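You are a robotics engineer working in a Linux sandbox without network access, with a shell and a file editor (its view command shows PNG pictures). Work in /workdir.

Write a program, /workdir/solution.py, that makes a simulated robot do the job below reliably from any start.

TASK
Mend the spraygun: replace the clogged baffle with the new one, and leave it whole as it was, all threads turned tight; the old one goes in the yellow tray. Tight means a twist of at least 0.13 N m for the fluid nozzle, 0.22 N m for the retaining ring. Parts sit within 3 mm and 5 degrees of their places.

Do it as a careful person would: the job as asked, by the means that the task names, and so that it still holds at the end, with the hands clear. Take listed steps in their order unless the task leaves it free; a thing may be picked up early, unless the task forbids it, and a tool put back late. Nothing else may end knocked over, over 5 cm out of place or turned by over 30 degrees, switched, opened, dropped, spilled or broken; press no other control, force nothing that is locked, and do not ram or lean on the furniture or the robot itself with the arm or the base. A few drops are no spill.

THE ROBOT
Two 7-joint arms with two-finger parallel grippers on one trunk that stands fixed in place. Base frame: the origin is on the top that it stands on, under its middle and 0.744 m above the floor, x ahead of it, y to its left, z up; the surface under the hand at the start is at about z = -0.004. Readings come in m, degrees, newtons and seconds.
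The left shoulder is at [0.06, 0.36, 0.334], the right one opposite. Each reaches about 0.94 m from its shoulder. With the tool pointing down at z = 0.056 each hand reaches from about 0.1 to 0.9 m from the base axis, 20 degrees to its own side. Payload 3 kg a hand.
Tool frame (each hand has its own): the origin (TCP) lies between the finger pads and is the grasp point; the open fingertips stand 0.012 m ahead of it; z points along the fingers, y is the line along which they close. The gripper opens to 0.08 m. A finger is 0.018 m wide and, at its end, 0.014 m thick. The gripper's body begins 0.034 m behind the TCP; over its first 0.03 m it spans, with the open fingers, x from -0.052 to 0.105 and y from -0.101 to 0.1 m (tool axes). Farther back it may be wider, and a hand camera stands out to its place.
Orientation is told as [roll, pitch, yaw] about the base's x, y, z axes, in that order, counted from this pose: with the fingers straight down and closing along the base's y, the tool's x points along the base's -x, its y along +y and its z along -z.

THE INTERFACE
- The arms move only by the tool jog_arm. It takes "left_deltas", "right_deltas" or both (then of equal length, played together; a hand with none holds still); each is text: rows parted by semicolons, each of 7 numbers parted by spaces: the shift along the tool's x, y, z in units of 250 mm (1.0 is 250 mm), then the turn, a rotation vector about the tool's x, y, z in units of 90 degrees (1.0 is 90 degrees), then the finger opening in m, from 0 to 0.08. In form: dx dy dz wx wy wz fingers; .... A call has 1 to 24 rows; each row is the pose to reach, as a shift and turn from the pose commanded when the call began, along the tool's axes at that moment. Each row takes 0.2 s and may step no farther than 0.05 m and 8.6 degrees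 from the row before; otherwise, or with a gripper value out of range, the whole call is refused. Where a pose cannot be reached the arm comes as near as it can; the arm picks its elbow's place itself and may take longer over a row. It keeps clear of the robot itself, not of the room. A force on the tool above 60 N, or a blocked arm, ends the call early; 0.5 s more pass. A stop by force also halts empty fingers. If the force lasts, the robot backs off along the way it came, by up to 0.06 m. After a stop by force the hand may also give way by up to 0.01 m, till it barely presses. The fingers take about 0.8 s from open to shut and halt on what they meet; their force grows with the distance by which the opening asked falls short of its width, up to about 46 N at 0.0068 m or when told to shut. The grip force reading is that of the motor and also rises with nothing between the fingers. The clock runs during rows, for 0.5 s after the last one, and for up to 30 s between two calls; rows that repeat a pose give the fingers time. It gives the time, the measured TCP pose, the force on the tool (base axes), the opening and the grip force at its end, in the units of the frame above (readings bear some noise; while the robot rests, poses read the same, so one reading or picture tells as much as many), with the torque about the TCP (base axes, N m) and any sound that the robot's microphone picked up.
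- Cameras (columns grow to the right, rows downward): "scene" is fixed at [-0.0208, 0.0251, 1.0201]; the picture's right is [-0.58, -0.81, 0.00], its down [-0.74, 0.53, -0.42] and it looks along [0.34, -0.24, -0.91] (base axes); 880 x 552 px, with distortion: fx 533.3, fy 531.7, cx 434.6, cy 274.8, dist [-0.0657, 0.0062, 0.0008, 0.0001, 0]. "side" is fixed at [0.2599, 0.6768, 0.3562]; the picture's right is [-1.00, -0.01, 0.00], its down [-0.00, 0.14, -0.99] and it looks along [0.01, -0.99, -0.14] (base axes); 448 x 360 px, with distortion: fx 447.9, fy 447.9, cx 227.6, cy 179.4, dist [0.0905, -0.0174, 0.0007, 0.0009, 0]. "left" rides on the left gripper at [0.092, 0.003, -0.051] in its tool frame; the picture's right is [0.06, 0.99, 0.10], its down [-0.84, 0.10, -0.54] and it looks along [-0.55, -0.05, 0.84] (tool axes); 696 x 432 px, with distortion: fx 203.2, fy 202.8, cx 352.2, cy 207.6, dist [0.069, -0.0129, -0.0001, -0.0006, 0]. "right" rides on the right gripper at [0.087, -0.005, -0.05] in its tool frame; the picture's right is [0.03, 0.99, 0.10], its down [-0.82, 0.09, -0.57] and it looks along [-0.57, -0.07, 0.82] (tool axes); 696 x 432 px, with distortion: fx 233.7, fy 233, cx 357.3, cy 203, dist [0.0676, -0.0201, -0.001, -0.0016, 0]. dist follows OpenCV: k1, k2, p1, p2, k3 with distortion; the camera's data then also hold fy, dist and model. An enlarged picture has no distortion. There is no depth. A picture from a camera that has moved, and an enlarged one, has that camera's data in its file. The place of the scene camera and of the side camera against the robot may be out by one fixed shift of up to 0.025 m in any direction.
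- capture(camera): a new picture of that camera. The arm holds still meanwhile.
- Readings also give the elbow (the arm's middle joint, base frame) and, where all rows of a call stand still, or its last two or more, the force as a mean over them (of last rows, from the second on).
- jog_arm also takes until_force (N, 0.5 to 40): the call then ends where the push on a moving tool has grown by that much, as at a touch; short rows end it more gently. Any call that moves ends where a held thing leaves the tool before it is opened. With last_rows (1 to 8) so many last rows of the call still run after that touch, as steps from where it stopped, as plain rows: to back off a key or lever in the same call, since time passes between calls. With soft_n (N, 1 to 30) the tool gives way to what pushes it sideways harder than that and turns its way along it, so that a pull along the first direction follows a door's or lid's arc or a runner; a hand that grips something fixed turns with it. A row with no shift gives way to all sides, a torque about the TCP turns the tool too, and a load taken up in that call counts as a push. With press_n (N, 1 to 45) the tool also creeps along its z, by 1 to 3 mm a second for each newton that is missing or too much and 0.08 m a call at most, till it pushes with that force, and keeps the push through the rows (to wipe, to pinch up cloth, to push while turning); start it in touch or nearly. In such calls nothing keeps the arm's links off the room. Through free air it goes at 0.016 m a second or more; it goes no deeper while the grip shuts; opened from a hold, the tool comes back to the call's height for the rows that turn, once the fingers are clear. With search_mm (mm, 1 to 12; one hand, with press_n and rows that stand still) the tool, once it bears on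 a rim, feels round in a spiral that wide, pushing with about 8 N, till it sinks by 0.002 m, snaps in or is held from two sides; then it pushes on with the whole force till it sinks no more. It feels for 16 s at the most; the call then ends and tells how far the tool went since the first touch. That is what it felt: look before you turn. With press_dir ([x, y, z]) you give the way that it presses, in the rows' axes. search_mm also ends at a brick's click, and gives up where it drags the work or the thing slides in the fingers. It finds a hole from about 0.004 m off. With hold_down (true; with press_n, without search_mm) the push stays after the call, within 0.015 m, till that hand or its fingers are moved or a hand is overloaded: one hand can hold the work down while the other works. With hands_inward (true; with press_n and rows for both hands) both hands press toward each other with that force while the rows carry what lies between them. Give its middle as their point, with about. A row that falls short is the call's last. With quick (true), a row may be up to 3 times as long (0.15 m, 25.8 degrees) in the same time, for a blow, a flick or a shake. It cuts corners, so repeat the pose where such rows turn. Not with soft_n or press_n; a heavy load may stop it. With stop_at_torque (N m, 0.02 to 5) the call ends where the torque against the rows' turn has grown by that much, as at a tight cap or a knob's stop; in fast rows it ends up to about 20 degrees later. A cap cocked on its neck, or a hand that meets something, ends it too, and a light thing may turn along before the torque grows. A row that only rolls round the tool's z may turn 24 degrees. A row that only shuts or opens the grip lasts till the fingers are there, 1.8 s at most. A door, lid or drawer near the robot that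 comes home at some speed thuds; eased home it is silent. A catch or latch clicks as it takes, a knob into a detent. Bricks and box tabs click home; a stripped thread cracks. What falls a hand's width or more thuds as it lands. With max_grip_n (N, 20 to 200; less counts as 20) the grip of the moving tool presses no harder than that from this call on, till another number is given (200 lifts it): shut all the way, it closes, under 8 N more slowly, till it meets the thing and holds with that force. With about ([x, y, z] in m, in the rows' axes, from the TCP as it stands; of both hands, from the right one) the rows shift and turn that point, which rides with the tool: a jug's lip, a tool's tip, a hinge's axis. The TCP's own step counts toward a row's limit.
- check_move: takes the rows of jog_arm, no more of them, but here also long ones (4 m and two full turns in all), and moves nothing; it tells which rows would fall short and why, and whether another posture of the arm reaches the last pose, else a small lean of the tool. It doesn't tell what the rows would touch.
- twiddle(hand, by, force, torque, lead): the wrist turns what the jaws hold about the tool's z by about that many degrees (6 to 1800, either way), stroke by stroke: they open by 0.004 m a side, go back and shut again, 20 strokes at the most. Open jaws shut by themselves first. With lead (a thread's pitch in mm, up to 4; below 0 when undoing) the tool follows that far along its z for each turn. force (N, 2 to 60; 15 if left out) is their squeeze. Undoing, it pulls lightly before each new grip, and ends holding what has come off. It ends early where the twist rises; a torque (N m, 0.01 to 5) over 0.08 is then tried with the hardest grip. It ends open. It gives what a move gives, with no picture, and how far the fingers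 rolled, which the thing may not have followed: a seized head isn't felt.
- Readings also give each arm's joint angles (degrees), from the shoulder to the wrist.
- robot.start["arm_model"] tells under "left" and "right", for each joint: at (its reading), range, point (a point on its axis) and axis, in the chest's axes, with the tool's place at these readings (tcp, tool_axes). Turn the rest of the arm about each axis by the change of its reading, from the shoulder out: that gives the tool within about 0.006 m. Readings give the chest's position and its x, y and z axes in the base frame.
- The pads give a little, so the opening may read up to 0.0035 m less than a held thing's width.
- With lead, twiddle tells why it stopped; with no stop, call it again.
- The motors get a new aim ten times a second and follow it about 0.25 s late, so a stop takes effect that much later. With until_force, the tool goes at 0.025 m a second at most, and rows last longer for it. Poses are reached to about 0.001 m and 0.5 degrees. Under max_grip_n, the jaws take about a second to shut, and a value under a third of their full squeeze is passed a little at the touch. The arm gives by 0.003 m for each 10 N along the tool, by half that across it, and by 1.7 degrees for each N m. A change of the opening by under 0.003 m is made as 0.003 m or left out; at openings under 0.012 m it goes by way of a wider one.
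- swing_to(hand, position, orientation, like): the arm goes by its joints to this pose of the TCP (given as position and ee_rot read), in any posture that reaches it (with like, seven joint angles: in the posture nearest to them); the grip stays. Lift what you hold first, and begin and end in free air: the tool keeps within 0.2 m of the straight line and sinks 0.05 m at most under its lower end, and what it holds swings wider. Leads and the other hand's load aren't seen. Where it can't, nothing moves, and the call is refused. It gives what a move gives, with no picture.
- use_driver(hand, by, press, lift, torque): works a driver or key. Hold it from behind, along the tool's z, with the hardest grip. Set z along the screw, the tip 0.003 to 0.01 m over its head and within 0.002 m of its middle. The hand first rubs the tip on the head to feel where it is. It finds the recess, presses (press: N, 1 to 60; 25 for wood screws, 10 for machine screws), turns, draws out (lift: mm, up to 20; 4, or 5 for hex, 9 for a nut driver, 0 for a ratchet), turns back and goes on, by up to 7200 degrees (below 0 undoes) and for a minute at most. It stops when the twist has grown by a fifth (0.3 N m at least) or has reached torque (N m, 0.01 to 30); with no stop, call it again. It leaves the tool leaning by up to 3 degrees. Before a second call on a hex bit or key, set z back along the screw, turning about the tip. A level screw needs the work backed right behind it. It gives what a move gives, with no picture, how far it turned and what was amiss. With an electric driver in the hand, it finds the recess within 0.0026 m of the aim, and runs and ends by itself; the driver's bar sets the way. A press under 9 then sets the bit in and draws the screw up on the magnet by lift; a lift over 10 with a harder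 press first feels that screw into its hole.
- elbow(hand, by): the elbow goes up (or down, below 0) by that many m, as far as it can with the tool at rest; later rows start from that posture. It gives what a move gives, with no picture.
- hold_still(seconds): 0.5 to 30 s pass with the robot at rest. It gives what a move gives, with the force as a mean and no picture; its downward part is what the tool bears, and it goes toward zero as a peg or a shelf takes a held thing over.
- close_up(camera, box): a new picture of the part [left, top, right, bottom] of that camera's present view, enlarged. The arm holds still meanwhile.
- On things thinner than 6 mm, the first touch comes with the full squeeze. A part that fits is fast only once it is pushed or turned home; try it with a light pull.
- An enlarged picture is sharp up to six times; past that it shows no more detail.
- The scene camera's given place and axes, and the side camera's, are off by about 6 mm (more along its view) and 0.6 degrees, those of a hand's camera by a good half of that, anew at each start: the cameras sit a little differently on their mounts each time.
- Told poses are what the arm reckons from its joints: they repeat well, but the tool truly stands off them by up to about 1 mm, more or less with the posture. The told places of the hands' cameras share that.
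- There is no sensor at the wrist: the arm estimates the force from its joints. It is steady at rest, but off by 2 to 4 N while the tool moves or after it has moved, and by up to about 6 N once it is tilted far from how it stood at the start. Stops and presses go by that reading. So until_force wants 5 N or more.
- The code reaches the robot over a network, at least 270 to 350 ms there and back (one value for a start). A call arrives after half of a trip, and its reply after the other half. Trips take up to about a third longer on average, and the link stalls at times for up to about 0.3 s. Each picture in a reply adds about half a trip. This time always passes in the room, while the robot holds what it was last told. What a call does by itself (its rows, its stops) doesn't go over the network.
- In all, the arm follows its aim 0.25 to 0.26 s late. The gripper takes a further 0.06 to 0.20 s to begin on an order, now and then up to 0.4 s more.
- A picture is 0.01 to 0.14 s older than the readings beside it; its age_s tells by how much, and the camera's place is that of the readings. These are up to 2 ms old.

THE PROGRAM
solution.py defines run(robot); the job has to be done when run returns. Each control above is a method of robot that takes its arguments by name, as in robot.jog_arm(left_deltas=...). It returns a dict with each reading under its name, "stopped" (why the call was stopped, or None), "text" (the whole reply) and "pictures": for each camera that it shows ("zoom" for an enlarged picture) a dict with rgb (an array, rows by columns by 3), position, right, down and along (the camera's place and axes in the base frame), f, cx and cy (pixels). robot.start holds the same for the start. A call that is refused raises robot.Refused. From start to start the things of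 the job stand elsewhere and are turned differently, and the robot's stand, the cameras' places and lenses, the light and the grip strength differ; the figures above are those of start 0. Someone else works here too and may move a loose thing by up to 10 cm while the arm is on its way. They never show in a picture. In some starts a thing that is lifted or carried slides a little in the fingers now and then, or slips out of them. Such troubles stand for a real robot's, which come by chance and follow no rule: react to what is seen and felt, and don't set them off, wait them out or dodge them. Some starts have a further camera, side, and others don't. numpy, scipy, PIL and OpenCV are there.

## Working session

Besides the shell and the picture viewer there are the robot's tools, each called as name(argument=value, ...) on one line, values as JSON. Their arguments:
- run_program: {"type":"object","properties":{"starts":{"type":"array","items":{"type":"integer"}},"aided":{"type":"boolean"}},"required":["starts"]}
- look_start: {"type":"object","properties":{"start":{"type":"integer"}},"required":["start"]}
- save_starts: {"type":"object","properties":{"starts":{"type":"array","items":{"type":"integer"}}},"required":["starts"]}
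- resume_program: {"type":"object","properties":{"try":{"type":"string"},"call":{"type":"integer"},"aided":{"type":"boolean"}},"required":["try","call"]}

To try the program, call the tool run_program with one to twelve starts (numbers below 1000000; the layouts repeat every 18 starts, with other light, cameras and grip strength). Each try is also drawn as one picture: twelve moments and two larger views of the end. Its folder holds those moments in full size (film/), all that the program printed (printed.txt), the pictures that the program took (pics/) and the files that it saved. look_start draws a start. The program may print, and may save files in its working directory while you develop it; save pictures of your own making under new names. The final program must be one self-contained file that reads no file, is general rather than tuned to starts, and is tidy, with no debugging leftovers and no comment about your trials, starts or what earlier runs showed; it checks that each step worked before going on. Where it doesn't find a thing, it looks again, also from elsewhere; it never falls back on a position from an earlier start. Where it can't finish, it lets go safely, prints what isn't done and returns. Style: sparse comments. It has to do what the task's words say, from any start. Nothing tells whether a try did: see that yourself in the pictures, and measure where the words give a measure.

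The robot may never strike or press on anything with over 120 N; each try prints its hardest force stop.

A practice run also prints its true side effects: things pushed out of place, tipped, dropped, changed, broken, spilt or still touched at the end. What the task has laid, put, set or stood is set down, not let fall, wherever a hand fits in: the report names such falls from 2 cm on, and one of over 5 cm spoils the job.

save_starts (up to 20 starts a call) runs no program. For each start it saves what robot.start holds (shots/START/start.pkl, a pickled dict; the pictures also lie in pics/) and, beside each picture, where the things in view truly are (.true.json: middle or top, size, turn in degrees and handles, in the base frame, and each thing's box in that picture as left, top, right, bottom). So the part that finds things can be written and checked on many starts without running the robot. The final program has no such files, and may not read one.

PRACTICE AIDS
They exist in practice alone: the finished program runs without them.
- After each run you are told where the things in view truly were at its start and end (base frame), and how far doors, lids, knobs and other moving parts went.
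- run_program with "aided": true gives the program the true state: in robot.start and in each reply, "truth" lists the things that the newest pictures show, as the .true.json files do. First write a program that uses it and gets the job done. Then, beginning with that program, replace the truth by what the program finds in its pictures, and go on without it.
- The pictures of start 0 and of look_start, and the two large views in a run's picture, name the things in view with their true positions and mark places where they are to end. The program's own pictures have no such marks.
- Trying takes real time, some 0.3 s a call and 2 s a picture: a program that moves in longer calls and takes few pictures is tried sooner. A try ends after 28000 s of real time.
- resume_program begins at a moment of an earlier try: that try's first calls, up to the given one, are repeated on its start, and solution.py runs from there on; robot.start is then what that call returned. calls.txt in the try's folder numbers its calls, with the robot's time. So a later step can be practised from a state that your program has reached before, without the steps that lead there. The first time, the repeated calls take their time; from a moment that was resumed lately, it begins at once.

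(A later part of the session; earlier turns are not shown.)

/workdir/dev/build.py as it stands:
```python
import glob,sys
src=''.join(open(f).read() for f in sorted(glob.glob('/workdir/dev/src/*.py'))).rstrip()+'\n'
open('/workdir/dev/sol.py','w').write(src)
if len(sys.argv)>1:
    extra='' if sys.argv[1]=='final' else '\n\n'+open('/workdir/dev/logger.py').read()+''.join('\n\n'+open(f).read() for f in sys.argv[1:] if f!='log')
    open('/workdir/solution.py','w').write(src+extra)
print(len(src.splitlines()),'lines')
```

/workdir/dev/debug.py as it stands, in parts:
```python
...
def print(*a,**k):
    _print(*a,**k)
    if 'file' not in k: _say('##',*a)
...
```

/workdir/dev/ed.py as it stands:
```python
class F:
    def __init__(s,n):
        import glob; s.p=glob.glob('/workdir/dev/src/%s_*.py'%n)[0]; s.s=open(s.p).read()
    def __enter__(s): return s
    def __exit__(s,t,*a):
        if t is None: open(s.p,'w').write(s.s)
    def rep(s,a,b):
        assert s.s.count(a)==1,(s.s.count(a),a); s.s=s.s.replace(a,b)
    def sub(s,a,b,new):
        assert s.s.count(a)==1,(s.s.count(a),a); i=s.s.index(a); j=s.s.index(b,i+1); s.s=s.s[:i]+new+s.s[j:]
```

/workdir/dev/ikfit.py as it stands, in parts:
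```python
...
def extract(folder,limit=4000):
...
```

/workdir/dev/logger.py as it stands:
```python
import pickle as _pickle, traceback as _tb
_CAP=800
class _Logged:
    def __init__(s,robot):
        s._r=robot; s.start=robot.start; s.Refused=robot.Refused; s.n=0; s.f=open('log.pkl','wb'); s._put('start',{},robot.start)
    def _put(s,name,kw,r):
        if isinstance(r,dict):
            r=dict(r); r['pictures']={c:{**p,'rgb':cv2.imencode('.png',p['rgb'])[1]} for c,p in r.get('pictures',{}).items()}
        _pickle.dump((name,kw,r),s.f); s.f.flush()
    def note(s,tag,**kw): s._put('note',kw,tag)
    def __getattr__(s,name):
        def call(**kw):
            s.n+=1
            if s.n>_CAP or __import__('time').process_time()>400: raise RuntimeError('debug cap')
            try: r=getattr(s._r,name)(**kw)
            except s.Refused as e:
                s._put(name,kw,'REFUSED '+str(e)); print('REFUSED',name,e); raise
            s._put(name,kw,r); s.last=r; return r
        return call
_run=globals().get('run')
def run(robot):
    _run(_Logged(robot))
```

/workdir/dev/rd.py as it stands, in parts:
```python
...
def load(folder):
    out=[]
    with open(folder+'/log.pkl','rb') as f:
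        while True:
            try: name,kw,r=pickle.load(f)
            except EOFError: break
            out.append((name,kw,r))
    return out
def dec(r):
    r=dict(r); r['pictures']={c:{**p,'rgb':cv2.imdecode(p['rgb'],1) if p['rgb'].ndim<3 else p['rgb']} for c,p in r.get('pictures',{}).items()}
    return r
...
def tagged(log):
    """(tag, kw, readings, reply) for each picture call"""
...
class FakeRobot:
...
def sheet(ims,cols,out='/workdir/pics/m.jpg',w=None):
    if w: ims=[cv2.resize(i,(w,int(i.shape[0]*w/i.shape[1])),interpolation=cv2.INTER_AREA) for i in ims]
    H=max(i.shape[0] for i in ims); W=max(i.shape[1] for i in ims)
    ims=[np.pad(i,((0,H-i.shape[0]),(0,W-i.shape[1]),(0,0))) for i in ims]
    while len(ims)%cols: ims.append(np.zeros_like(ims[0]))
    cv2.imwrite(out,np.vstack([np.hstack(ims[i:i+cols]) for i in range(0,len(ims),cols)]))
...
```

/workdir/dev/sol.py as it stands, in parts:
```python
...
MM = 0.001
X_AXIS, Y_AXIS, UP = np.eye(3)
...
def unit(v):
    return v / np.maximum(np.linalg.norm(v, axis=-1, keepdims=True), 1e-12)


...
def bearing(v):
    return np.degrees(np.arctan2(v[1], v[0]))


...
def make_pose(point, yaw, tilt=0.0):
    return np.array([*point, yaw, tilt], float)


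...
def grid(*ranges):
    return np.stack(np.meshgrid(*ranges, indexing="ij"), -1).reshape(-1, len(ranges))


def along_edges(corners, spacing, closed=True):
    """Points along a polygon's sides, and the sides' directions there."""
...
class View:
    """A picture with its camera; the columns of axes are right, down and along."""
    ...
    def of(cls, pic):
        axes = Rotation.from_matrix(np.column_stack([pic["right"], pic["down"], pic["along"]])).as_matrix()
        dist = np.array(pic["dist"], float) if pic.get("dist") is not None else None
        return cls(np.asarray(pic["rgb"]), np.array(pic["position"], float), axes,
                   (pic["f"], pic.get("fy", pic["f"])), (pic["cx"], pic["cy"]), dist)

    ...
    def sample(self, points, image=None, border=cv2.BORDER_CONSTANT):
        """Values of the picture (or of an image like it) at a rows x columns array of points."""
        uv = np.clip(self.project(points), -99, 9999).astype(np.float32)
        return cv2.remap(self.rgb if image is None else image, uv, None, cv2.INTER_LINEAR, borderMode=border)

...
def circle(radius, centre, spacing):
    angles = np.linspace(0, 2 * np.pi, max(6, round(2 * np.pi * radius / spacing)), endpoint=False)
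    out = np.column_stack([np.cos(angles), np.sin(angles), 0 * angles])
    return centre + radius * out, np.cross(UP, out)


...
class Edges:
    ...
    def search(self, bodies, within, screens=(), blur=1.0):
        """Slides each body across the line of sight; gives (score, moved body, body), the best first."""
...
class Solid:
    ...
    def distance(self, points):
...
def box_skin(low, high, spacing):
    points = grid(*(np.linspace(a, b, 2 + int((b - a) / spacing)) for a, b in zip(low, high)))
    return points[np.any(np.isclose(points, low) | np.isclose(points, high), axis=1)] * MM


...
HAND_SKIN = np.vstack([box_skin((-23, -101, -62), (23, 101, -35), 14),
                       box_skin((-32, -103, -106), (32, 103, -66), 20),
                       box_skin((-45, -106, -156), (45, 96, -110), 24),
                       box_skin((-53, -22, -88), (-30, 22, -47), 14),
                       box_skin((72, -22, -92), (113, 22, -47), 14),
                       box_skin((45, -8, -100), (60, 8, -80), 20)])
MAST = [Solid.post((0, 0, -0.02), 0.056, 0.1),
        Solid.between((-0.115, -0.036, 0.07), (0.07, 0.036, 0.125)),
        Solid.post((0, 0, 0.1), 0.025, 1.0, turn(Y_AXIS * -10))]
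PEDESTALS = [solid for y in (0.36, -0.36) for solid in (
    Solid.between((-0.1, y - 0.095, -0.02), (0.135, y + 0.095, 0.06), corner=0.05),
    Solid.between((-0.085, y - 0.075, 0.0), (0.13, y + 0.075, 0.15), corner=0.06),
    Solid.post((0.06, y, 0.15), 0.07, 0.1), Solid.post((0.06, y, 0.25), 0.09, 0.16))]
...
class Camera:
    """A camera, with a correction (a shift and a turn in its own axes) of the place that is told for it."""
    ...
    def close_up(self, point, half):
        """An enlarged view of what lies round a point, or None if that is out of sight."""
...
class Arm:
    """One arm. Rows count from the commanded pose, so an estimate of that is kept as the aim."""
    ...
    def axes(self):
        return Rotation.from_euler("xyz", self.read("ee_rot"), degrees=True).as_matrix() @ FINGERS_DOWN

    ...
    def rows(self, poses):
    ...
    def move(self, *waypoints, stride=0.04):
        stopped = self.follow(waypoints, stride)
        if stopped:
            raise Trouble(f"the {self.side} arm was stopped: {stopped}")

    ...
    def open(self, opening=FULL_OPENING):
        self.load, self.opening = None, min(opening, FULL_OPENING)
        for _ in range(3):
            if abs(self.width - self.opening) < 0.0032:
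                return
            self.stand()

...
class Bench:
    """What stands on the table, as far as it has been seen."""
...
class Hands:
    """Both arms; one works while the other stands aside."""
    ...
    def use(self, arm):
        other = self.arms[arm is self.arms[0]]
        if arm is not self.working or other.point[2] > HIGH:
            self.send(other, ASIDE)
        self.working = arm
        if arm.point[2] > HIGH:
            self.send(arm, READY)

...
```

View /workdir/pics/m.jpg

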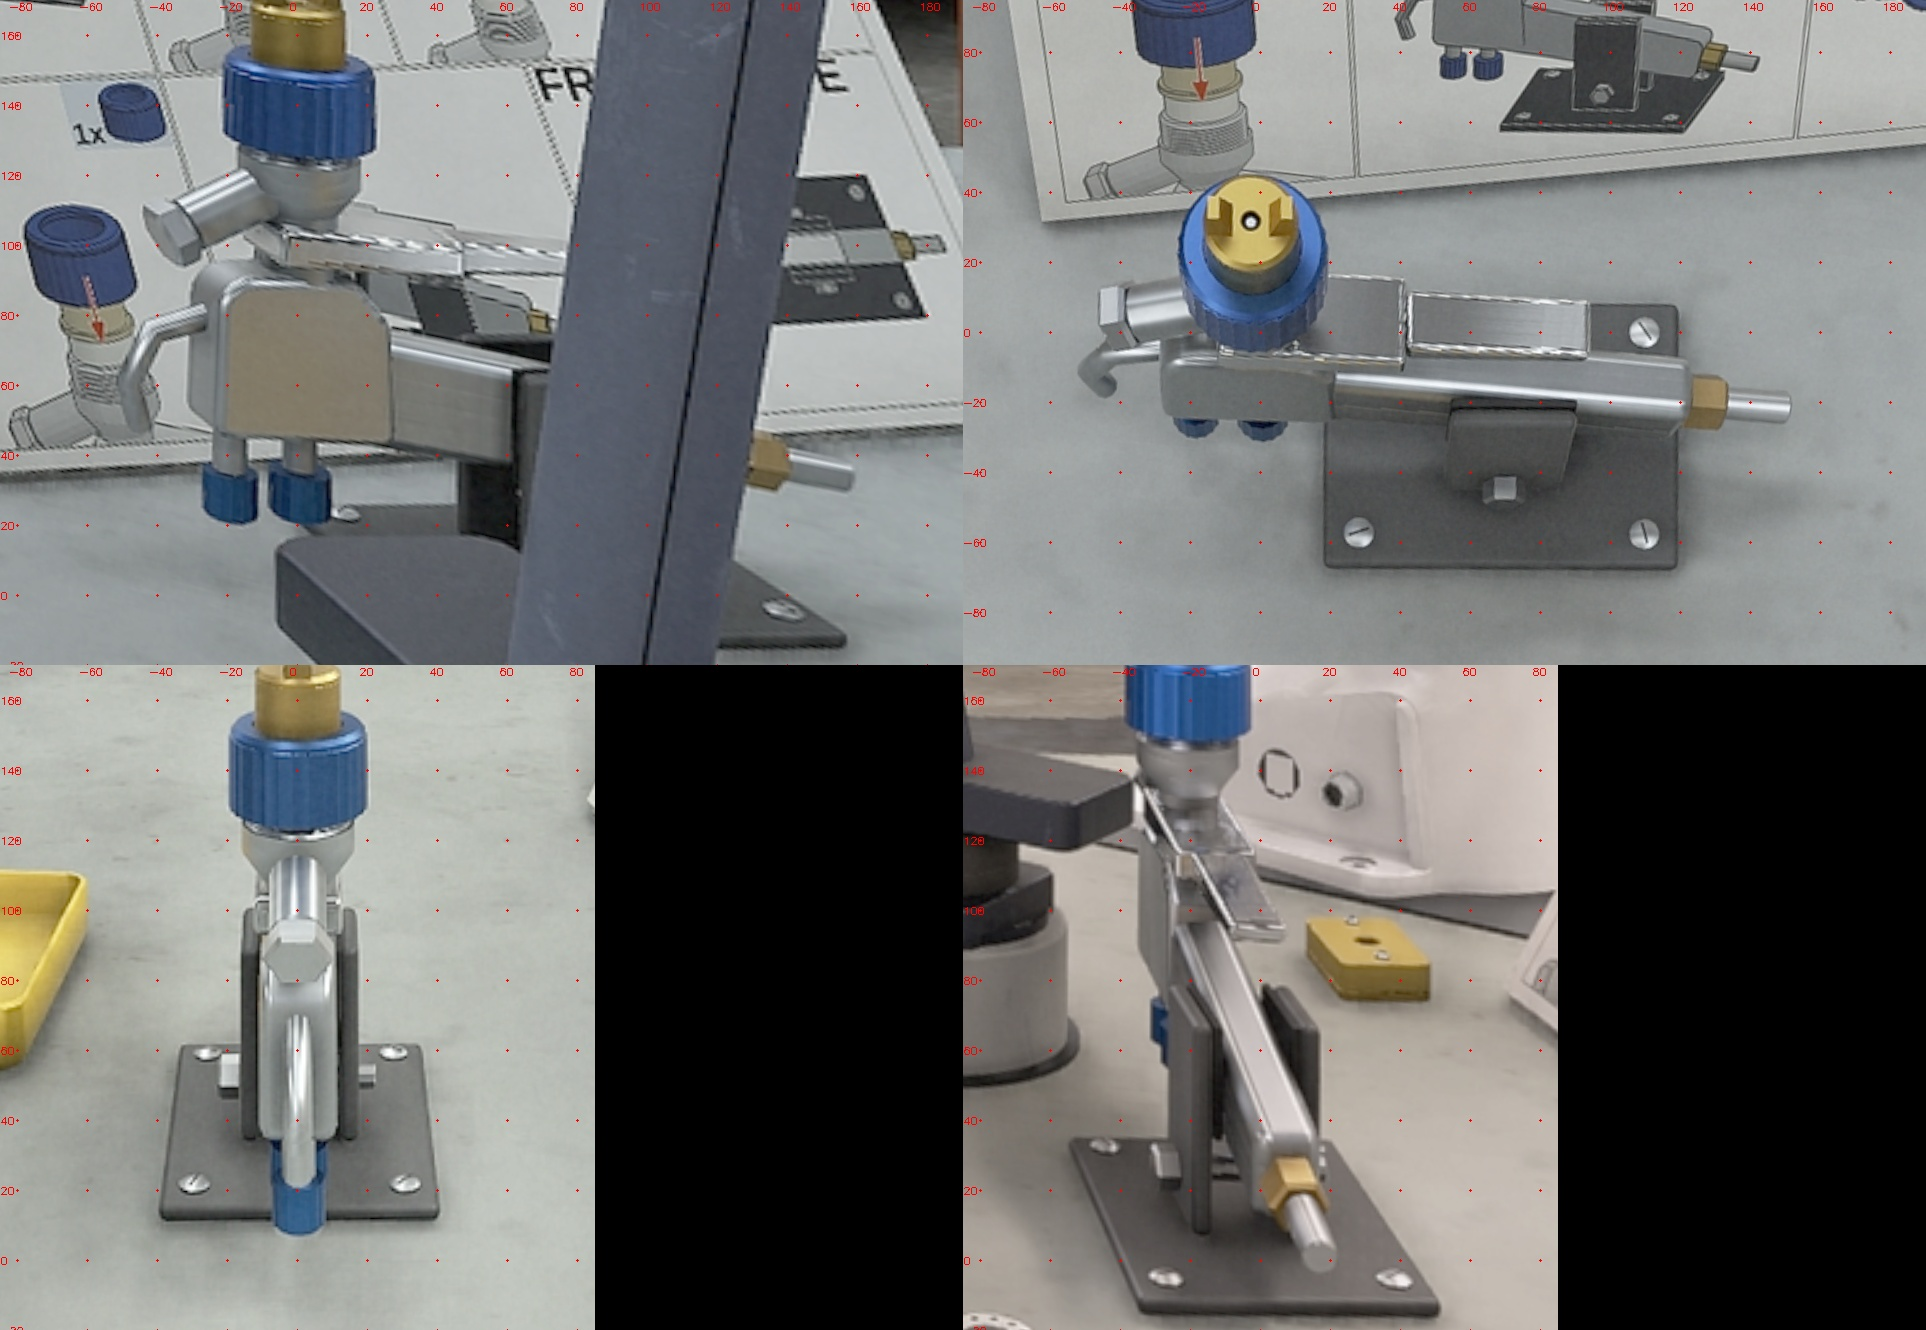

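```bash
cd /workdir && for r in 009 010 011; do echo "== $r"; sed -n '/^def run/,$p' runs/${r}_start0/solution.py | head -24; done; grep FAILED runs/026_start0/debug.txt | cut -d' ' -f2- | cut -c1-230 | sort | uniq -c | sort -rn | head -5; cat dev/selffit.py | head -50
```

```text
== 009
def run(robot):
    st={}; L=H(robot,'left',st); L.up(robot.hold_still(seconds=0.5)); L.grip=0
    g=np.array([0.299,0.026,0.138])
    L.go([0.36,0.10,0.21],down(-90))
    L.go([0.36,0.10,0.03],down(-90))
    r=L.go([0.36,0.10,0.0],until_force=6,step=0.003,show=True)
    L.fingers(0.04)
    L.go([0.36,0.10,0.21])
    r=L.go([g[0],g[1],0.19],down(0))
    r=robot.capture(camera='left')
    for t in r['truth'][:5]: print(t)
    zoom(robot,'left',g+[0,0,0.005],0.02)
    r=L.go([g[0],g[1],0.1585],down(0),step=0.01)
    L.fingers(0.0)
    zoom(robot,'side',g+[0,0,0.01],0.025)
    r=L.up(robot.twiddle(hand='left',by=-720,force=30,lead=-1.0),True)
    print(truth(r)['fluid nozzle'])
    zoom(robot,'side',g+[0,0,0.01],0.025)
== 010
def run(robot):
    st={}; L=H(robot,'left',st); L.up(robot.hold_still(seconds=0.5)); L.grip=0
    g=np.array([0.299,0.026,0.138])
    for i in range(3):
        r=L.up(robot.twiddle(hand='left',by=-720,force=30,lead=-1.0),True)
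        print(truth(r)['fluid nozzle'])
        if r['stopped']: break
    L.go([g[0],g[1],0.185],step=0.005)
    zoom(robot,'side',g+[0,0,0.025],0.03)
    L.go([g[0],g[1],0.205],step=0.005)
    zoom(robot,'left',g+[0,0,0.005],0.02)
    zoom(robot,'left',L.p+[0,0,-0.01],0.02)
    d=np.array([0.5465,-0.0533,-0.8357])+(356.7+594.8)/2028.9*np.array([-0.0596,0.993,-0.1023])+(201.8-1424.5)/2028.9*np.array([0.8353,0.1058,0.5395])
    c=np.array([0.3888,0.0684,0.4639]); b=c+d*(0.012-c[2])/d[2]; print(b)
    L.go([b[0],b[1],0.205],down(-90))
    L.go([b[0],b[1],0.08],down(-90))
    zoom(robot,'left',b,0.03)
    zoom(robot,'scene',b,0.04)
    L.go([b[0],b[1],0.08],down(0))
    zoom(robot,'left',b,0.03)
== 011
def run(robot):
    st={}; L=H(robot,'left',st); L.up(robot.hold_still(seconds=0.5)); L.grip=0
    def T(n):
        t=truth(robot.capture(camera='left')); t=t.get(n); print('TRUE',t and (n,t['centre'],t['yaw'],t['tilt'],t['foot_top_z']))
    g=np.array([0.299,0.026,0.138]); b=[0.4035,0.197]
    L.go([b[0],b[1],0.04],down(0))
    L.go([b[0],b[1],0.015],until_force=6,step=0.002,show=True)
    T('fluid nozzle')
    zoom(robot,'left',L.p+[0,0,-0.01],0.02)
    L.fingers(0.035,show=False)
    T('fluid nozzle')
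    L.go([b[0],b[1],0.2],down(0))
    L.grip=0.04
    L.go([g[0],g[1],0.2],down(0))
    L.go([g[0],g[1],0.147],down(0),step=0.015)
    L.fingers(0)
    zoom(robot,'side',g+[0,0,0.01],0.025)
    L.go([g[0],g[1],0.16],step=0.003,show=True)
    L.go([g[0],g[1],0.19],step=0.005)
    T('clogged baffle')
    zoom(robot,'side',g+[0,0,0.0],0.025)
    zoom(robot,'left',g+[0,0,0.0],0.02)
    zoom(robot,'left',L.p+[0,0,-0.01],0.02)
    L.go([0.174,-0.162,0.19],down(-90),show=True)
     21 travel FAILED left [ 107.6 -231.9   12.8 -120.   -18. ] left hand would fall short: row 5, 6 (row 5: the arm would meet the robot's body; short by 0.016 m and 0.0 degrees; no clear posture reaches the last pose from here; it does 
     20 travel FAILED left [ 107.6 -231.8   12.8 -120.   -18. ] left hand would fall short: row 5, 6 (row 5: the arm would meet the robot's body; short by 0.015 m and 0.0 degrees; no clear posture reaches the last pose from here; it does 
     11 travel FAILED left [ 107.8 -232.1   12.8 -135.   -18. ] left hand would fall short: row 5, 6 (row 5: the arm would meet the robot's body; short by 0.022 m and 0.0 degrees; no clear posture reaches the last pose from here; it does 
      8 travel FAILED left [ 107.8 -232.    12.8 -135.   -18. ] left hand would fall short: row 5, 6 (row 5: the arm would meet the robot's body; short by 0.023 m and 0.0 degrees; no clear posture reaches the last pose from here; it does 
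      4 travel FAILED left [ 107.8 -232.    12.8 -135.   -18. ] left hand would fall short: row 5, 6 (row 5: the arm would meet the robot's body; short by 0.022 m and 0.0 degrees; no clear posture reaches the last pose from here; it does 
import sys; sys.path.insert(0,'dev')
import pickle,re,glob,numpy as np,sol,cv2,os
from ikfit import extract
from sol import *
np.set_printoptions(precision=0,suppress=True,linewidth=220)
if not os.path.exists('/tmp/sf.pkl'):
    D=[d for f in glob.glob('runs/024_*') for d in extract(f) if d['name']=='check_move']
    D+=[d for d in pickle.load(open('/tmp/ik.pkl','rb')) if d['name']=='check_move' and d['n']<1600][::6]
    S=[]
    for d in D:
        chs={s:Chain(d['start']['arm_model'][s],np.array(d['start']['chest position']),1 if s=='left' else -1) for s in('left','right')}
        ch=chs[d['side']]; oth=chs['left' if d['side']=='right' else 'right']
        m=re.search(r'\(row (\d+): (.*?); short by ([\d.]+) m and ([\d.]+)',d['text'])
        q=d['q0'].copy(); qs=[]
        for i,((P0,R0),(P1,R1)) in enumerate(zip(d['poses'],d['poses'][1:]),1):
            L=np.linalg.norm(P1-P0); tv=turn_vector(R1@R0.T); end=1
            if m and i==int(m[1]): end=max(0,1-float(m[3])/max(L,1e-6))
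            for t in np.linspace(0,end,int(L/0.02+np.linalg.norm(tv)/10)+2)[1:]:
                P=P0+(P1-P0)*t; R=turn(tv*t)@R0
                for _ in range(2):
                    pts,ax,tcp,tool=ch.forward(q)
                    e=np.r_[P-tcp,cv2.Rodrigues(R@tool.T)[0].ravel()]
                    q=q+np.degrees(np.linalg.pinv(np.vstack([np.cross(ax,tcp-pts).T,ax.T]))@e)
                qs.append(q)
            if end<1 or (m and i==int(m[1])): break
        S.append(dict(why=m[2] if m else 'ok',side=d['side'],fk=[ch.forward(q) for q in qs],other=oth.forward(d['qo']),q=q,end=end,text=d['text']))
    pickle.dump(S,open('/tmp/sf.pkl','wb'))
S=pickle.load(open('/tmp/sf.pkl','rb'))
import collections; print(collections.Counter(s['why'] for s in S))
def links(fk):
    p,a,tcp,tool=fk; u=a[4]*np.sign(a[4]@(p[5]-p[3])); z=tool[:,2]
    return dict(sh=(p[0]-.065*a[1],p[0]+.065*a[1],.06),up=(p[0],p[2],.06),el=(p[3]-.06*a[3],p[3]+.06*a[3],.055),
        fa=(p[5]-.31*u,p[5]-.18*u,.055),bar=(p[5]-.18*u+.05*a[5],p[5]+.08*a[5],.04),wr=(p[5]-0.0*a[5],p[5]+.08*a[5],.05),
        l7=(tcp-.25*z,tcp-.13*z,.045),hand=(tcp-.07*z-.075*tool[:,1],tcp-.07*z+.075*tool[:,1],.035),cam=(tcp-.07*z+.09*tool[:,0],tcp-.12*z+.05*tool[:,0],.03),fing=(tcp-.01*z-.045*tool[:,1],tcp-.01*z+.045*tool[:,1],.018))
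def gaps(fk,other,sign):
    L=links(fk); O=links(other); out={}
    for k,(a,b,r) in L.items():
        if k in('sh','up'): continue
        pts=np.linspace(a,b,7)
        for n,s in list(zip(('mfoot','mplate','mast'),MAST))+[(('own' if s.centre[1]*sign>0 else 'oth')+str(i%4),s) for i,s in enumerate(PEDESTALS) if i%4<3]:
            out[k,n]=s.distance(pts).min()-r
        for n,(c,d,r2) in [('o_'+n,v) for n,v in O.items()]+([('ownsh',L['sh'])] if k not in('el','fa') else []):
            out[k,n]=np.linalg.norm(pts[:,None]-np.linspace(c,d,7),axis=-1).min()-r-r2
    return out
R=collections.defaultdict(list); OK=collections.defaultdict(list)
for s in S:
    sign=1 if s['side']=='left' else -1
    if 'meet' in s['why']:
        g=gaps(s['fk'][-1],s['other'],sign); k=min(g,key=g.get); R[s['why'][-10:],k].append(g[k]*1000)
    for fk in s['fk'][:-2 if s['why']!='ok' else None][-8:]:
```

```bash
cd /workdir; sed -n '/^def run/,$p' runs/011_start0/solution.py | tail -n +25 | head -20; echo ==12; sed -n '/^def run/,$p' runs/012_start0/solution.py | head -16; grep -E "short|reach" runs/011_start0/printed.txt | cut -c1-160 | head -20
```

```text
    L.go([0.174,-0.162,0.03],down(-90))
    L.go([0.174,-0.162,0.0],until_force=6,step=0.003,show=True)
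    L.fingers(0.04,show=False)
    L.go([0.174,-0.162,0.1],down(-90))
    for y in (-135,-90,-45,0,45): print(y,L.check([0.107,-0.232,0.01],down(y))['text'])
    R=H(robot,'right',st)
    for y in (-45,0,45,90,135): print(y,R.check([0.107,-0.232,0.01],down(y))['text'])
==12
def run(robot):
    st={}; L=H(robot,'left',st); L.up(robot.hold_still(seconds=0.5)); L.grip=0.04
    def T(n,cam='left'):
        t=truth(robot.capture(camera=cam)); t=t.get(n); print('TRUE',t and (n,t['centre'],t['yaw'],t['tilt'],t['foot_top_z'])); return t
    g=np.array([0.299,0.026,0.138]); b=[0.401,0.196]
    n=np.array([0.107,-0.232,0.003])
    for tl in (10,15,20,25,30):
        R=Rot.from_euler('x',-tl,degrees=True).as_matrix()@down(-90)
        p=n-R[:,2]*0.010
        t=L.check(p,R)['text']; print(tl,t)
        if 'every' in t: break
    L.go(p-R[:,2]*0.06,R)
    L.go(p,R,until_force=6,step=0.005,show=True)
    L.fingers(0)
    zoom(robot,'left',L.p+[0,0,-0.01],0.02)
    L.go(p-R[:,2]*0.06,R,step=0.01)
-135 left hand would fall short: row 1 (row 1: the arm would meet the robot's body; short by 0.033 m and 11.0 degrees; no clear posture reaches the last pose fr
-90 left hand would fall short: row 1 (row 1: the arm would meet the robot's body; short by 0.033 m and 0.0 degrees; no clear posture reaches the last pose from
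-45 left hand would fall short: row 1 (row 1: the arm would meet the robot's body; short by 0.059 m and 20.0 degrees; no clear posture reaches the last pose fro
0 left hand would fall short: row 1 (row 1: the arm would meet the robot's body; short by 0.082 m and 56.0 degrees; no clear posture reaches the last pose from 
45 left hand would fall short: row 1 (row 1: the arm would meet the robot's body; short by 0.092 m and 95.0 degrees; no clear posture reaches the last pose from
-45 right hand would fall short: row 1 (row 1: the arm would meet the robot's body; short by 0.287 m and 23.0 degrees; no clear posture reaches the last pose fr
0 right hand would fall short: row 1 (row 1: the arm would meet the robot's body; short by 0.287 m and 0.0 degrees; no clear posture reaches the last pose from 
45 right hand would fall short: row 1 (row 1: the arm would meet the robot's body; short by 0.287 m and 23.0 degrees; no clear posture reaches the last pose fro
90 right hand would fall short: row 1 (row 1: the arm would meet the robot's body; short by 0.286 m and 45.0 degrees; no clear posture reaches the last pose fro
135 right hand would fall short: row 1 (row 1: the arm would meet the robot's body; short by 0.286 m and 66.0 degrees; no clear posture reaches the last pose fr
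```

```bash
cd /workdir
grep -n "def rows" -A 10 dev/src/d_arm.py; ls dev
```

```text
296:    def rows(self, poses):
297-        rows, twist = [], np.zeros(3)
298-        for pose in poses:
299-            shift = self.aim_axes.T @ (pose[:3] - self.aim_point) / 0.25
300-            short = turn_vector(self.aim_axes.T @ tool_axes(pose)) / 90
301-            twist = short + 4 * unit(short) * np.round((twist - short) @ unit(short) / 4)
302-            rows.append(" ".join(f"{v:.6f}" for v in (*shift, *twist, self.opening)))
303-        return {f"{self.side}_deltas": "; ".join(rows)}
304-
305-    @staticmethod
306-    def steps(waypoints, stride, swing=7.5):
__pycache__
build.py
cal1.py
cal2.py
checks.py
collect1.py
collect2.py
collect3.py
debug.py
ed.py
ikfit.py
lib.py
logger.py
mock.py
mont.py
pr.sh
rd.py
selffit.py
shapefit.py
sol.py
src
src_v1
src_v2
t_grasp.py
t_hand.py
t_survey.py
truths.pkl
tw.py
```

```bash
cd /workdir && cat dev/ikfit.py | head -40; cat > /tmp/t.py <<'E'
import sys; sys.path.insert(0,'/workdir/dev')
import glob,re,pickle,os
from ikfit import extract
from sol import *
np.set_printoptions(precision=0,suppress=True,linewidth=220)
if not os.path.exists('/tmp/bd.pkl'):
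    D=[d for f in glob.glob('runs/024_*') for d in extract(f) if d['name']=='check_move']; out=[]
    for d in D:
        m=re.search(r'\(row (\d+): (.*?); short by ([\d.]+) m and ([\d.]+)',d['text'])
        if m and 'body' in m[2] and float(m[4])<1 and int(m[1])==len(d['poses'])-1:
            (P0,R0),(P1,R1)=d['poses'][-2:]; out.append((d['side'],P1+unit(P0-P1)*float(m[3]),R1,'no clear' in d['text']))
    pickle.dump(out,open('/tmp/bd.pkl','wb'))
out=pickle.load(open('/tmp/bd.pkl','rb')); rows=[]
for side,P,R,nc in out:
    if not nc: continue
    pts=P+HAND_SKIN@R.T; d=np.array([s.distance(pts) for s in MAST[:2]+PEDESTALS]); i,j=np.unravel_index(d.argmin(),d.shape)
    if d.min()<.06: rows.append((i if i<2 else 2+(i-2)%4,round(d.min()*1000),HAND_SKIN[j]*1000,(pts[j]*[1,np.sign(pts[j][1]),1]-[0,.36*(i>1),0])*1000))
print(len(out),len(rows))
for r in sorted(rows,key=lambda r:r[:2])[::2]: print(*r,end=' | ')
E
python3 /tmp/t.py
```

```text
import sys; sys.path.insert(0,'dev')
import pickle,re,glob,numpy as np, sol, rd as RD
from scipy.spatial.transform import Rotation
np.set_printoptions(precision=1,suppress=True,linewidth=220)
def extract(folder,limit=4000):
    f=open(folder+'/log.pkl','rb'); n=-1; rd={}; out=[]
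    while n<limit:
        try: name,kw,r=pickle.load(f)
        except EOFError: break
        if name=='note': continue
        n+=1
        if n==0: start={k:r[k] for k in('arm_model','chest position')}
        if name in('jog_arm','check_move') and isinstance(r,dict):
          for k in [k for k in kw if k.endswith('_deltas')]:
            s=k.split('_')[0]; o='left' if s=='right' else 'right'
            P=np.array(rd[s+'_position']); R=Rotation.from_euler('xyz',rd[s+'_ee_rot'],degrees=True).as_matrix()@sol.FINGERS_DOWN
            rows=[np.array(row.split(),float) for row in ['0 0 0 0 0 0 0']+kw[k].split(';')]
            out.append(dict(n=n,name=name,side=s,start=start,q0=np.array(rd[s+'_joint angles']),qo=np.array(rd[o+'_joint angles']),poses=[(P+R@v[:3]*.25,R@sol.turn(v[3:6]*90)) for v in rows],q1=r.get(s+'_joint angles'),text=r['text'][:400] if name=='check_move' else r['stopped'],opening=rows[-1][6],folder=folder))
        if isinstance(r,dict): rd.update({k:v for k,v in r.items() if k!='pictures'})
    return out
if __name__=='__main__':
    D=extract('runs/023_start39')
    for f in RD.COL: D+=extract(f)
    pickle.dump(D,open('/tmp/ik.pkl','wb')); print(len(D),sum(d['name']=='jog_arm' for d in D))
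    print(D[0]['start'])
231 156
0 -22 [ -12. -101.  -35.] [21. 25. 58.] | 0 -19 [ 23.  74. -35.] [ 6. 37. 54.] | 1 -27 [-32.  84. -93.] [20.  7. 97.] | 1 -26 [ 32. 103. -79.] [35.  8. 99.] | 1 -26 [-32.  28. -79.] [37. 10. 99.] | 1 -26 [-53.  22. -61.] [36.  2. 96.] | 1 -25 [  0. 103. -79.] [ 39.   4. 100.] | 1 -22 [  32. -103.  -79.] [48. 11. 99.] | 1 -20 [  23. -101.  -35.] [ 13.   5. 105.] | 1 -18 [  23. -101.  -35.] [ -3.  18. 105.] | 1 -10 [-23.  -7. -35.] [ 41.  17. 115.] | 1 -9 [  0. -34. -35.] [ 52.  20. 116.] | 1 2 [ 72.  11. -47.] [ 40.  35. 126.] | 1 6 [ -45.   96. -110.] [ 63.  36. 131.] | 1 59 [-23.  61. -35.] [ 58.  35. 184.] | 1 60 [  23. -101.  -35.] [ -6.   9. 185.] | 2 -5 [113.  22. -70.] [ 99. -88.  46.] | 2 -4 [ 23. 101. -35.] [ 13. -91.  56.] | 2 -2 [ -23. -101.  -35.] [119. -77.  58.] | 2 0 [-23. 101. -35.] [125. -74.  56.] | 2 2 [ -23. -101.  -35.] [116. -88.  53.] | 2 2 [ 23. 101. -35.] [ 50. -97.  54.] | 2 2 [-23. 101. -35.] [131. -69.  56.] | 2 4 [ 12. 101. -35.] [ 96. -97.  54.] | 2 6 [-23. 101. -35.] [  77. -101.   61.] | 2 7 [-53. -22. -47.] [111. -89.  67.] | 2 8 [  23. -101.  -35.] [  93. -103.   53.] | 2 8 [-53.  11. -47.] [  88. -100.   66.] | 2 8 [113. -22. -47.] [ 81. -92.  68.] | 2 9 [-53.  11. -47.] [  91. -102.   65.] | 2 9 [113.   0. -47.] [131. -75.  68.] | 2 12 [  0. 101. -35.] [138. -77.  55.] | 2 14 [113.  22. -81.] [149.   5.  59.] | 2 14 [113.  22. -47.] [118. -98.  67.] | 2 18 [  23. -101.  -35.] [153.   7.  61.] | 2 24 [-53.  22. -47.] [135. -78.  82.] | 2 25 [  23. -101.  -35.] [160.  33.  61.] | 3 -18 [ -45.   96. -156.] [101. -43. 123.] | 3 -4 [ -45. -106. -133.] [ -6. -71. 131.] | 3 -3 [ -45. -106. -110.] [ 36. -72. 128.] | 3 -1 [  45.   96. -110.] [129.  23. 128.] | 3 0 [ -45. -106. -110.] [122. -44. 132.] | 3 1 [ -45.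   96. -110.] [122. -46. 131.] | 3 3 [ -45. -106. -110.] [129. -37. 130.] | 3 8 [  45. -106. -110.] [137. -24. 132.] | 3 11 [ -45.   96. -110.] [141.   9. 130.] | 3 12 [ -45.   96. -110.] [139. -37. 129.] | 3 12 [113.  22. -47.] [138. -36. 123.] | 3 13 [ -32.  103. -106.] [110. -76. 148.] | 3 15 [ -32. -103.  -93.] [101. -82. 155.] | 3 15 [113. -22. -47.] [ 83. -88. 103.] | 3 17 [113.  22. -47.] [147.   9. 103.] | 3 18 [113. -22. -47.] [148. -15. 103.] | 3 24 [113. -22. -47.] [126. -78. 103.] | 3 30 [-53.  22. -47.] [159. -31. 140.] | 3 43 [ -45.  -39. -156.] [  97. -115.  120.] | 4 -2 [  45. -106. -156.] [127.   3. 152.] | 4 9 [ -45. -106. -110.] [111. -60. 191.] | 4 33 [113.  22. -47.] [162.  -9. 163.] | 5 -30 [ 12. 101. -35.] [100. -32. 380.] | 5 -25 [ 23. -88. -35.] [ 97.  52. 385.] | 5 -25 [ 23. -61. -35.] [ 96. -52. 385.] | 5 -24 [ 23. -74. -35.] [112.  25. 386.] | 5 -17 [113. -22. -47.] [ 73. -72. 354.] | 5 -14 [ 23.  74. -35.] [ 13. -60. 393.] | 5 -9 [ 23. -74. -35.] [ 68. -81. 393.] | 5 -5 [-32. 103. -79.] [123. -57. 397.] | 5 -4 [  23. -101.  -35.] [135. -42. 292.] | 5 0 [ -45. -106. -110.] [127. -60. 370.] | 5 7 [ -23. -101.  -35.] [151.  35. 291.] | 5 13 [ -45. -106. -156.] [136. -67. 243.] | 5 16 [ -45.   96. -156.] [152. -19. 235.] | 5 24 [ 32. 103. -66.] [  63. -108.  233.] | 5 28 [113. -22. -47.] [177. -12. 297.] | 5 32 [ -32.  103. -106.] [175.  41. 358.] | 5 37 [-32. 103. -66.] [  85. -124.  302.] | 5 51 [-32. 103. -79.] [  30. -137.  247.] | 5 54 [ 32. 103. -79.] [179. -80. 245.] | 
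```

```bash
cd /workdir && cat > dev/collect3.py <<'E'
def run(robot):
    robot=_Logged(robot)
    hands=Hands(robot,Bench()); side=Camera(robot,'side')
    for arm in hands.arms:
        hands.use(arm)
        for yaw in (-90,0):
            p=make_pose((0.3,0.0,0.25),yaw*arm.sign)
            arm.move(p); side.close_up(p[:3]+UP*0.09,0.15)
E
python3 dev/build.py dev/collect3.py
```

```text
1984 lines
```

run_program(starts=[0], aided=true)

```text
start 0: the program ran to its end; ended at 29 s after 13 calls; force stops 0; side effects: none; picture: runs/028_start0/film.png
truly, at the start (base frame, m): baffle middle [0.107, -0.232, 0.002], turned -63.0 degrees; air cap middle [0.299, 0.026, 0.159], turned -87.0 degrees; retaining ring middle [0.299, 0.026, 0.138], turned -87.0 degrees; yellow tray top [0.174, -0.162, 0.0], turned 98.0 degrees; leaflet middle [0.584, -0.147, 0.135], turned -100.0 degrees
truly, at the end (base frame, m): baffle middle [0.107, -0.232, 0.002], turned -63.0 degrees; air cap middle [0.299, 0.026, 0.159], turned -87.0 degrees; fluid nozzle middle [0.299, 0.026, 0.15], turned 149.0 degrees; retaining ring middle [0.299, 0.026, 0.138], turned -87.0 degrees; yellow tray top [0.174, -0.162, 0.0], turned 98.0 degrees; yellow tray middle [0.174, -0.162, 0.008], turned 98.0 degrees; leaflet middle [0.584, -0.147, 0.135], turned -100.0 degrees
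```

```bash
cd /workdir && cat > /tmp/t.py <<'E'
import sys; sys.path.insert(0,'/workdir/dev')
from sol import *
from rd import *
log=load('runs/028_start0'); ims=[]
for i,(tag,tk,rd,kw,r) in enumerate(tagged(log)):
    a=Arm(FakeRobot(log),'left' if i<2 else 'right',rd); v=View.of(dec(r)['pictures']['zoom']); k=3
    ex=a.axes[:,1-i%2]; xs=np.arange(-130,130,1/k); ys=np.arange(-200,25,1/k)
    im=(255*(v.sample(a.point+(xs[None,:,None]*ex+ys[:,None,None]*a.axes[:,2])*MM)[...,::-1]/255.)**.7).astype('u1').copy()
    for x in range(-200,200,20):
        for y in range(-200,200,20): cv2.circle(im,(int((x+130)*k),int((y+200)*k)),1,(0,0,255),-1)
        cv2.putText(im,str(x),(int((x+130)*k)-8,10),0,.35,(0,0,255)); cv2.putText(im,str(x),(0,int((x+200)*k)+4),0,.35,(0,0,255))
    ims.append(im)
sheet(ims,2)
E
python3 /tmp/t.py
```

```text
(no output)
```

View /workdir/pics/m.jpg

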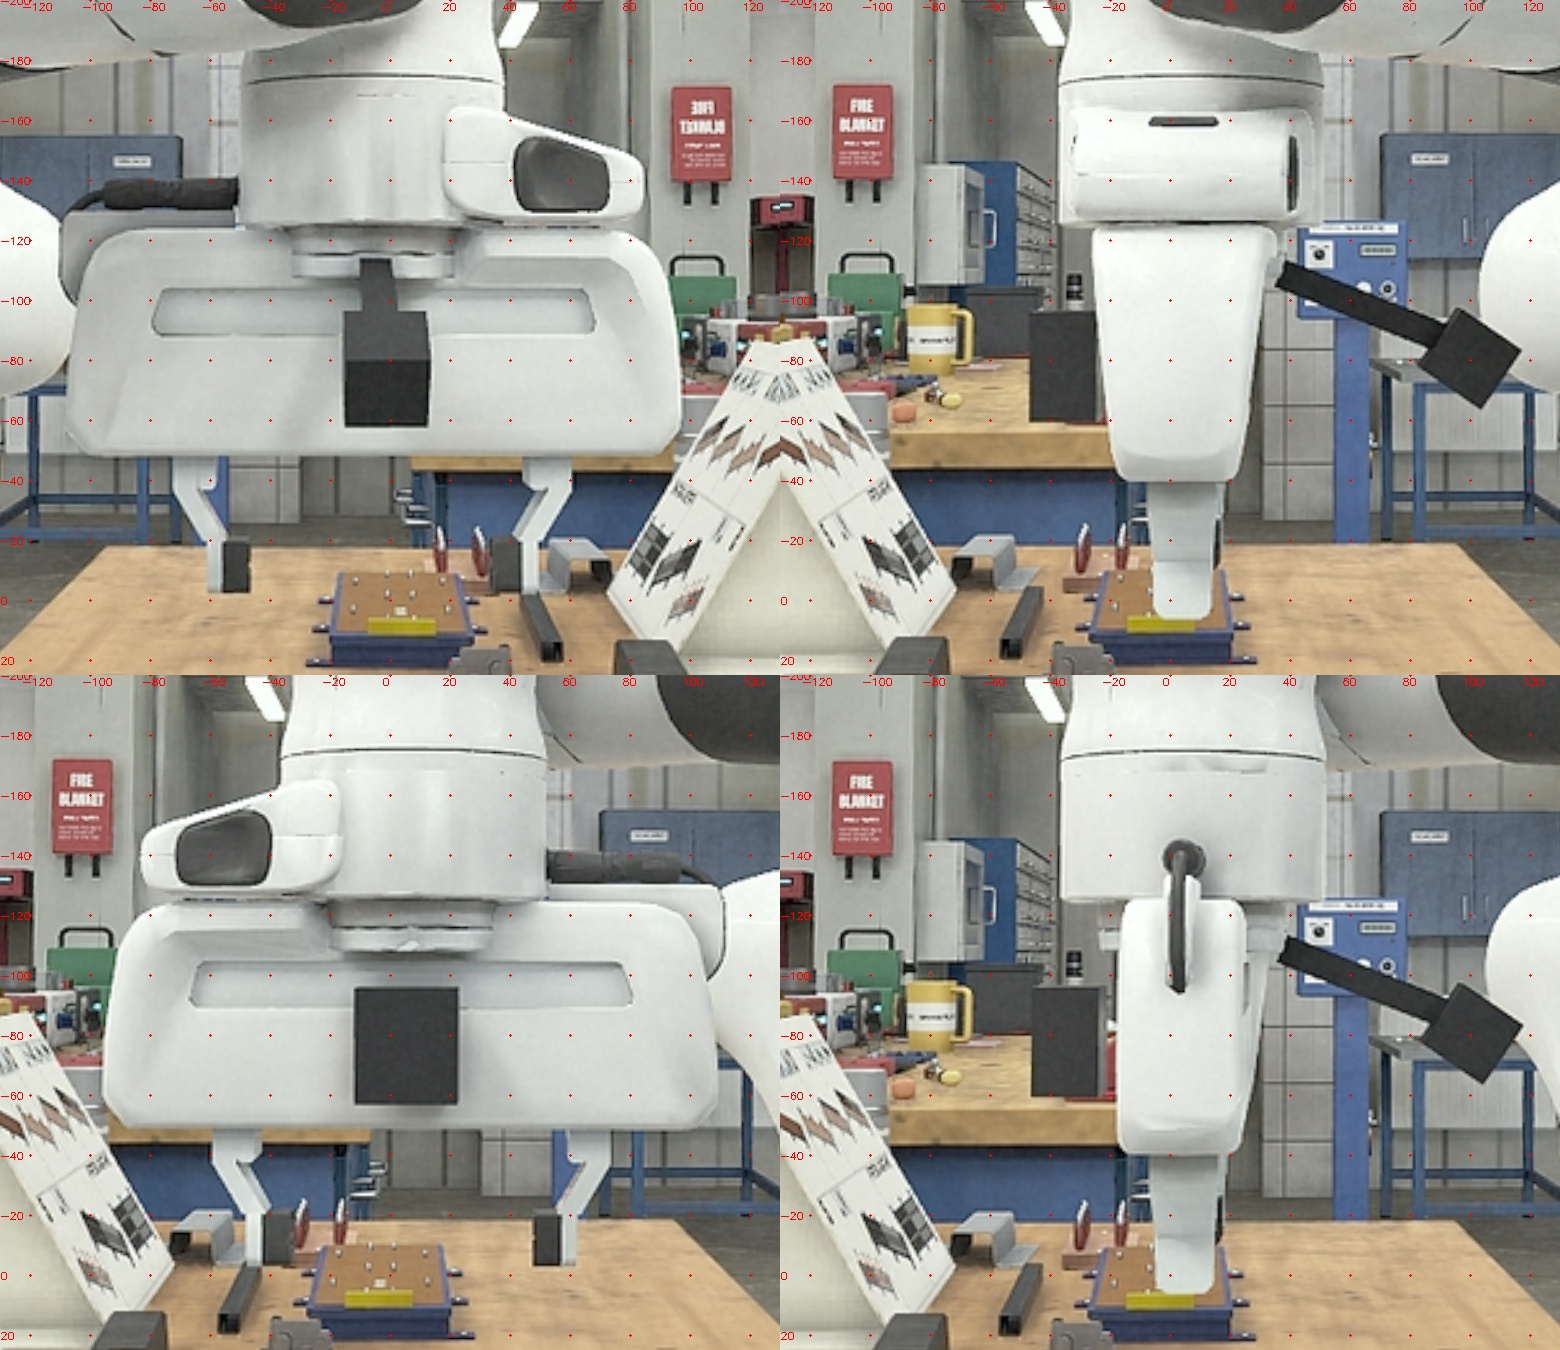

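```bash
cd /workdir/dev; python3 - <<'E'
from ed import F
with F('d') as f:
    f.sub('def box_skin(','FULL_OPENING =','''def box_skin(low, high, spacing, taper=1.0):
    points = grid(*(np.linspace(a, b, 2 + int((b - a) / spacing)) for a, b in zip(low, high)))
    points = points[np.any(np.isclose(points, low) | np.isclose(points, high), axis=1)]
    points[:, 0] *= np.interp(points[:, 2], (low[2], high[2]), (1, taper))
    return points


''')
    f.sub('FINGER_SKIN =','MAST =','''FINGER_SKIN = MM * np.vstack([box_skin((-9, 0, -5), (9, 14, 12), 5), box_skin((-10, 10, -18), (10, 21, -10), 8),
                              box_skin((-11, 10, -34), (11, 26, -22), 8)])
HAND_SKIN = MM * np.vstack([
    box_skin((-30, -102, -109), (30, 102, -34), 11, taper=0.65), box_skin((-36, 30, -142), (36, 90, -112), 21),
    box_skin((-6, -104, -126), (6, -44, -110), 21), box_skin((-53, -17, -82), (-35, 17, -45), 13),
    *(circle(44, UP * z, 18)[0] for z in (-112, -135, -160)), np.linspace((38, 0, -88), (74, 0, -72), 5),
    *(along_edges([(96, y, -47), (113, y, -69), (89, y, -86), (73, y, -63)], 7)[0] for y in (-15, 0, 15))])
''')
with F('e') as f:
    f.rep('0.137, 0.014, 0.009','0.137, 0.014, 0.005')
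    f.sub('GUN_BOXES =','TRAY_SIZE,','''GUN_BOXES = [((back * MM, -half * MM, low * MM), (front * MM, half * MM, high * MM)) for back, front, half, low, high in (
    (17, 129, 42, 0, 5), (54, 93, 19, 0, 74), (65, 80, 26, 0, 26), (-28, 43, 12, 20, 108), (-53, 0, 9, 45, 122),
    (0, 96, 10, 20, 104), (0, 128, 10, 20, 66), (0, 161, 8, 25, 48))]
''')
    f.rep('0.015 * self.scale, 0.028 * self.scale','0.016 * self.scale, 0.028 * self.scale')
E
cd ..; python3 dev/build.py; cat > /tmp/t.py <<'E'
import sys; sys.path.insert(0,'/workdir/dev')
import pickle
from sol import *
np.set_printoptions(precision=0,suppress=True,linewidth=220)
out=pickle.load(open('/tmp/bd.pkl','rb')); rows={}
for side,P,R,nc in out:
    if not nc: continue
    pts=P+HAND_SKIN@R.T; d=np.array([s.distance(pts) for s in MAST[:2]+PEDESTALS]); i,j=np.unravel_index(d.argmin(),d.shape)
    h=HAND_SKIN[j]*1000; w=(pts[j]*[1,np.sign(pts[j][1]),1]-[0.06,.36,0])*1000
    if d.min()<.06 and i>1 and P[2]<.1: rows.setdefault(((i-2)%4,'cam' if h[0]>60 else 'box' if h[0]<-46 else 'body' if h[2]>-110 else 'wrist'),[]).append((round(bearing(w)),round(np.hypot(*w[:2])),round(w[2]),round(d.min()*1000)))
for k in sorted(rows): print(k,*['%d,r%d,z%d:%d'%r for r in sorted(rows[k])],sep='  ')
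E
python3 /tmp/t.py
```

```text
1986 lines
(np.int64(0), 'body')  -118,r106,z55:-2  -107,r99,z55:0  -107,r102,z52:3  -106,r94,z56:-4  -98,r98,z53:3  -79,r102,z59:5  -76,r97,z59:-1  -74,r106,z52:8  -74,r106,z64:8  -65,r104,z53:3  -64,r99,z55:-2  -62,r110,z58:9  -58,r101,z57:0  -57,r104,z52:3  -57,r105,z63:5  -54,r99,z56:-2  -51,r100,z55:0  -51,r103,z53:3  -50,r103,z58:3  -48,r96,z60:0  -46,r101,z55:3  -45,r109,z54:11  -44,r105,z55:8  -29,r100,z56:13  -27,r98,z56:13  -16,r106,z64:28  -4,r99,z64:24  5,r95,z58:20  17,r104,z59:25  28,r93,z62:7  30,r97,z61:9  34,r91,z55:0  37,r98,z56:6  52,r116,z65:16  52,r120,z68:21
(np.int64(0), 'box')  -74,r105,z66:9  -72,r112,z63:12  -71,r105,z64:7  -71,r121,z63:21  -70,r107,z63:8  -63,r104,z65:5  -44,r106,z80:22  0,r102,z66:27
(np.int64(0), 'cam')  -75,r105,z70:12  -74,r110,z70:15  -68,r113,z71:16  -65,r103,z49:1  -63,r100,z51:-2  -60,r115,z70:17  -53,r123,z70:24  -45,r114,z76:22  -29,r113,z70:26  -13,r99,z50:22  5,r98,z51:23  14,r112,z50:34
(np.int64(1), 'body')  -127,r117,z114:18  -72,r94,z154:17  -71,r106,z147:28  -67,r95,z152:17  -62,r101,z155:24  -57,r92,z151:14  -55,r100,z113:22  -49,r104,z109:26  -47,r98,z157:22  -24,r93,z128:18  -18,r94,z128:20  17,r88,z128:15  20,r87,z113:14  31,r97,z112:21
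(np.int64(1), 'box')  -15,r105,z138:33
(np.int64(1), 'cam')  -73,r102,z121:25  -49,r113,z120:35  -39,r102,z137:25  -25,r101,z137:26  -19,r100,z122:26  -15,r99,z137:26  -13,r99,z88:27  -12,r99,z121:27  -6,r100,z120:30  2,r100,z88:30  5,r99,z120:28  29,r96,z109:20
(np.int64(1), 'wrist')  -67,r119,z130:42  -65,r95,z139:17  -58,r122,z124:44  -54,r74,z116:-4  -27,r97,z146:22
(np.int64(2), 'body')  -3,r101,z188:31
(np.int64(2), 'cam')  -14,r78,z197:8  -5,r114,z180:44
```

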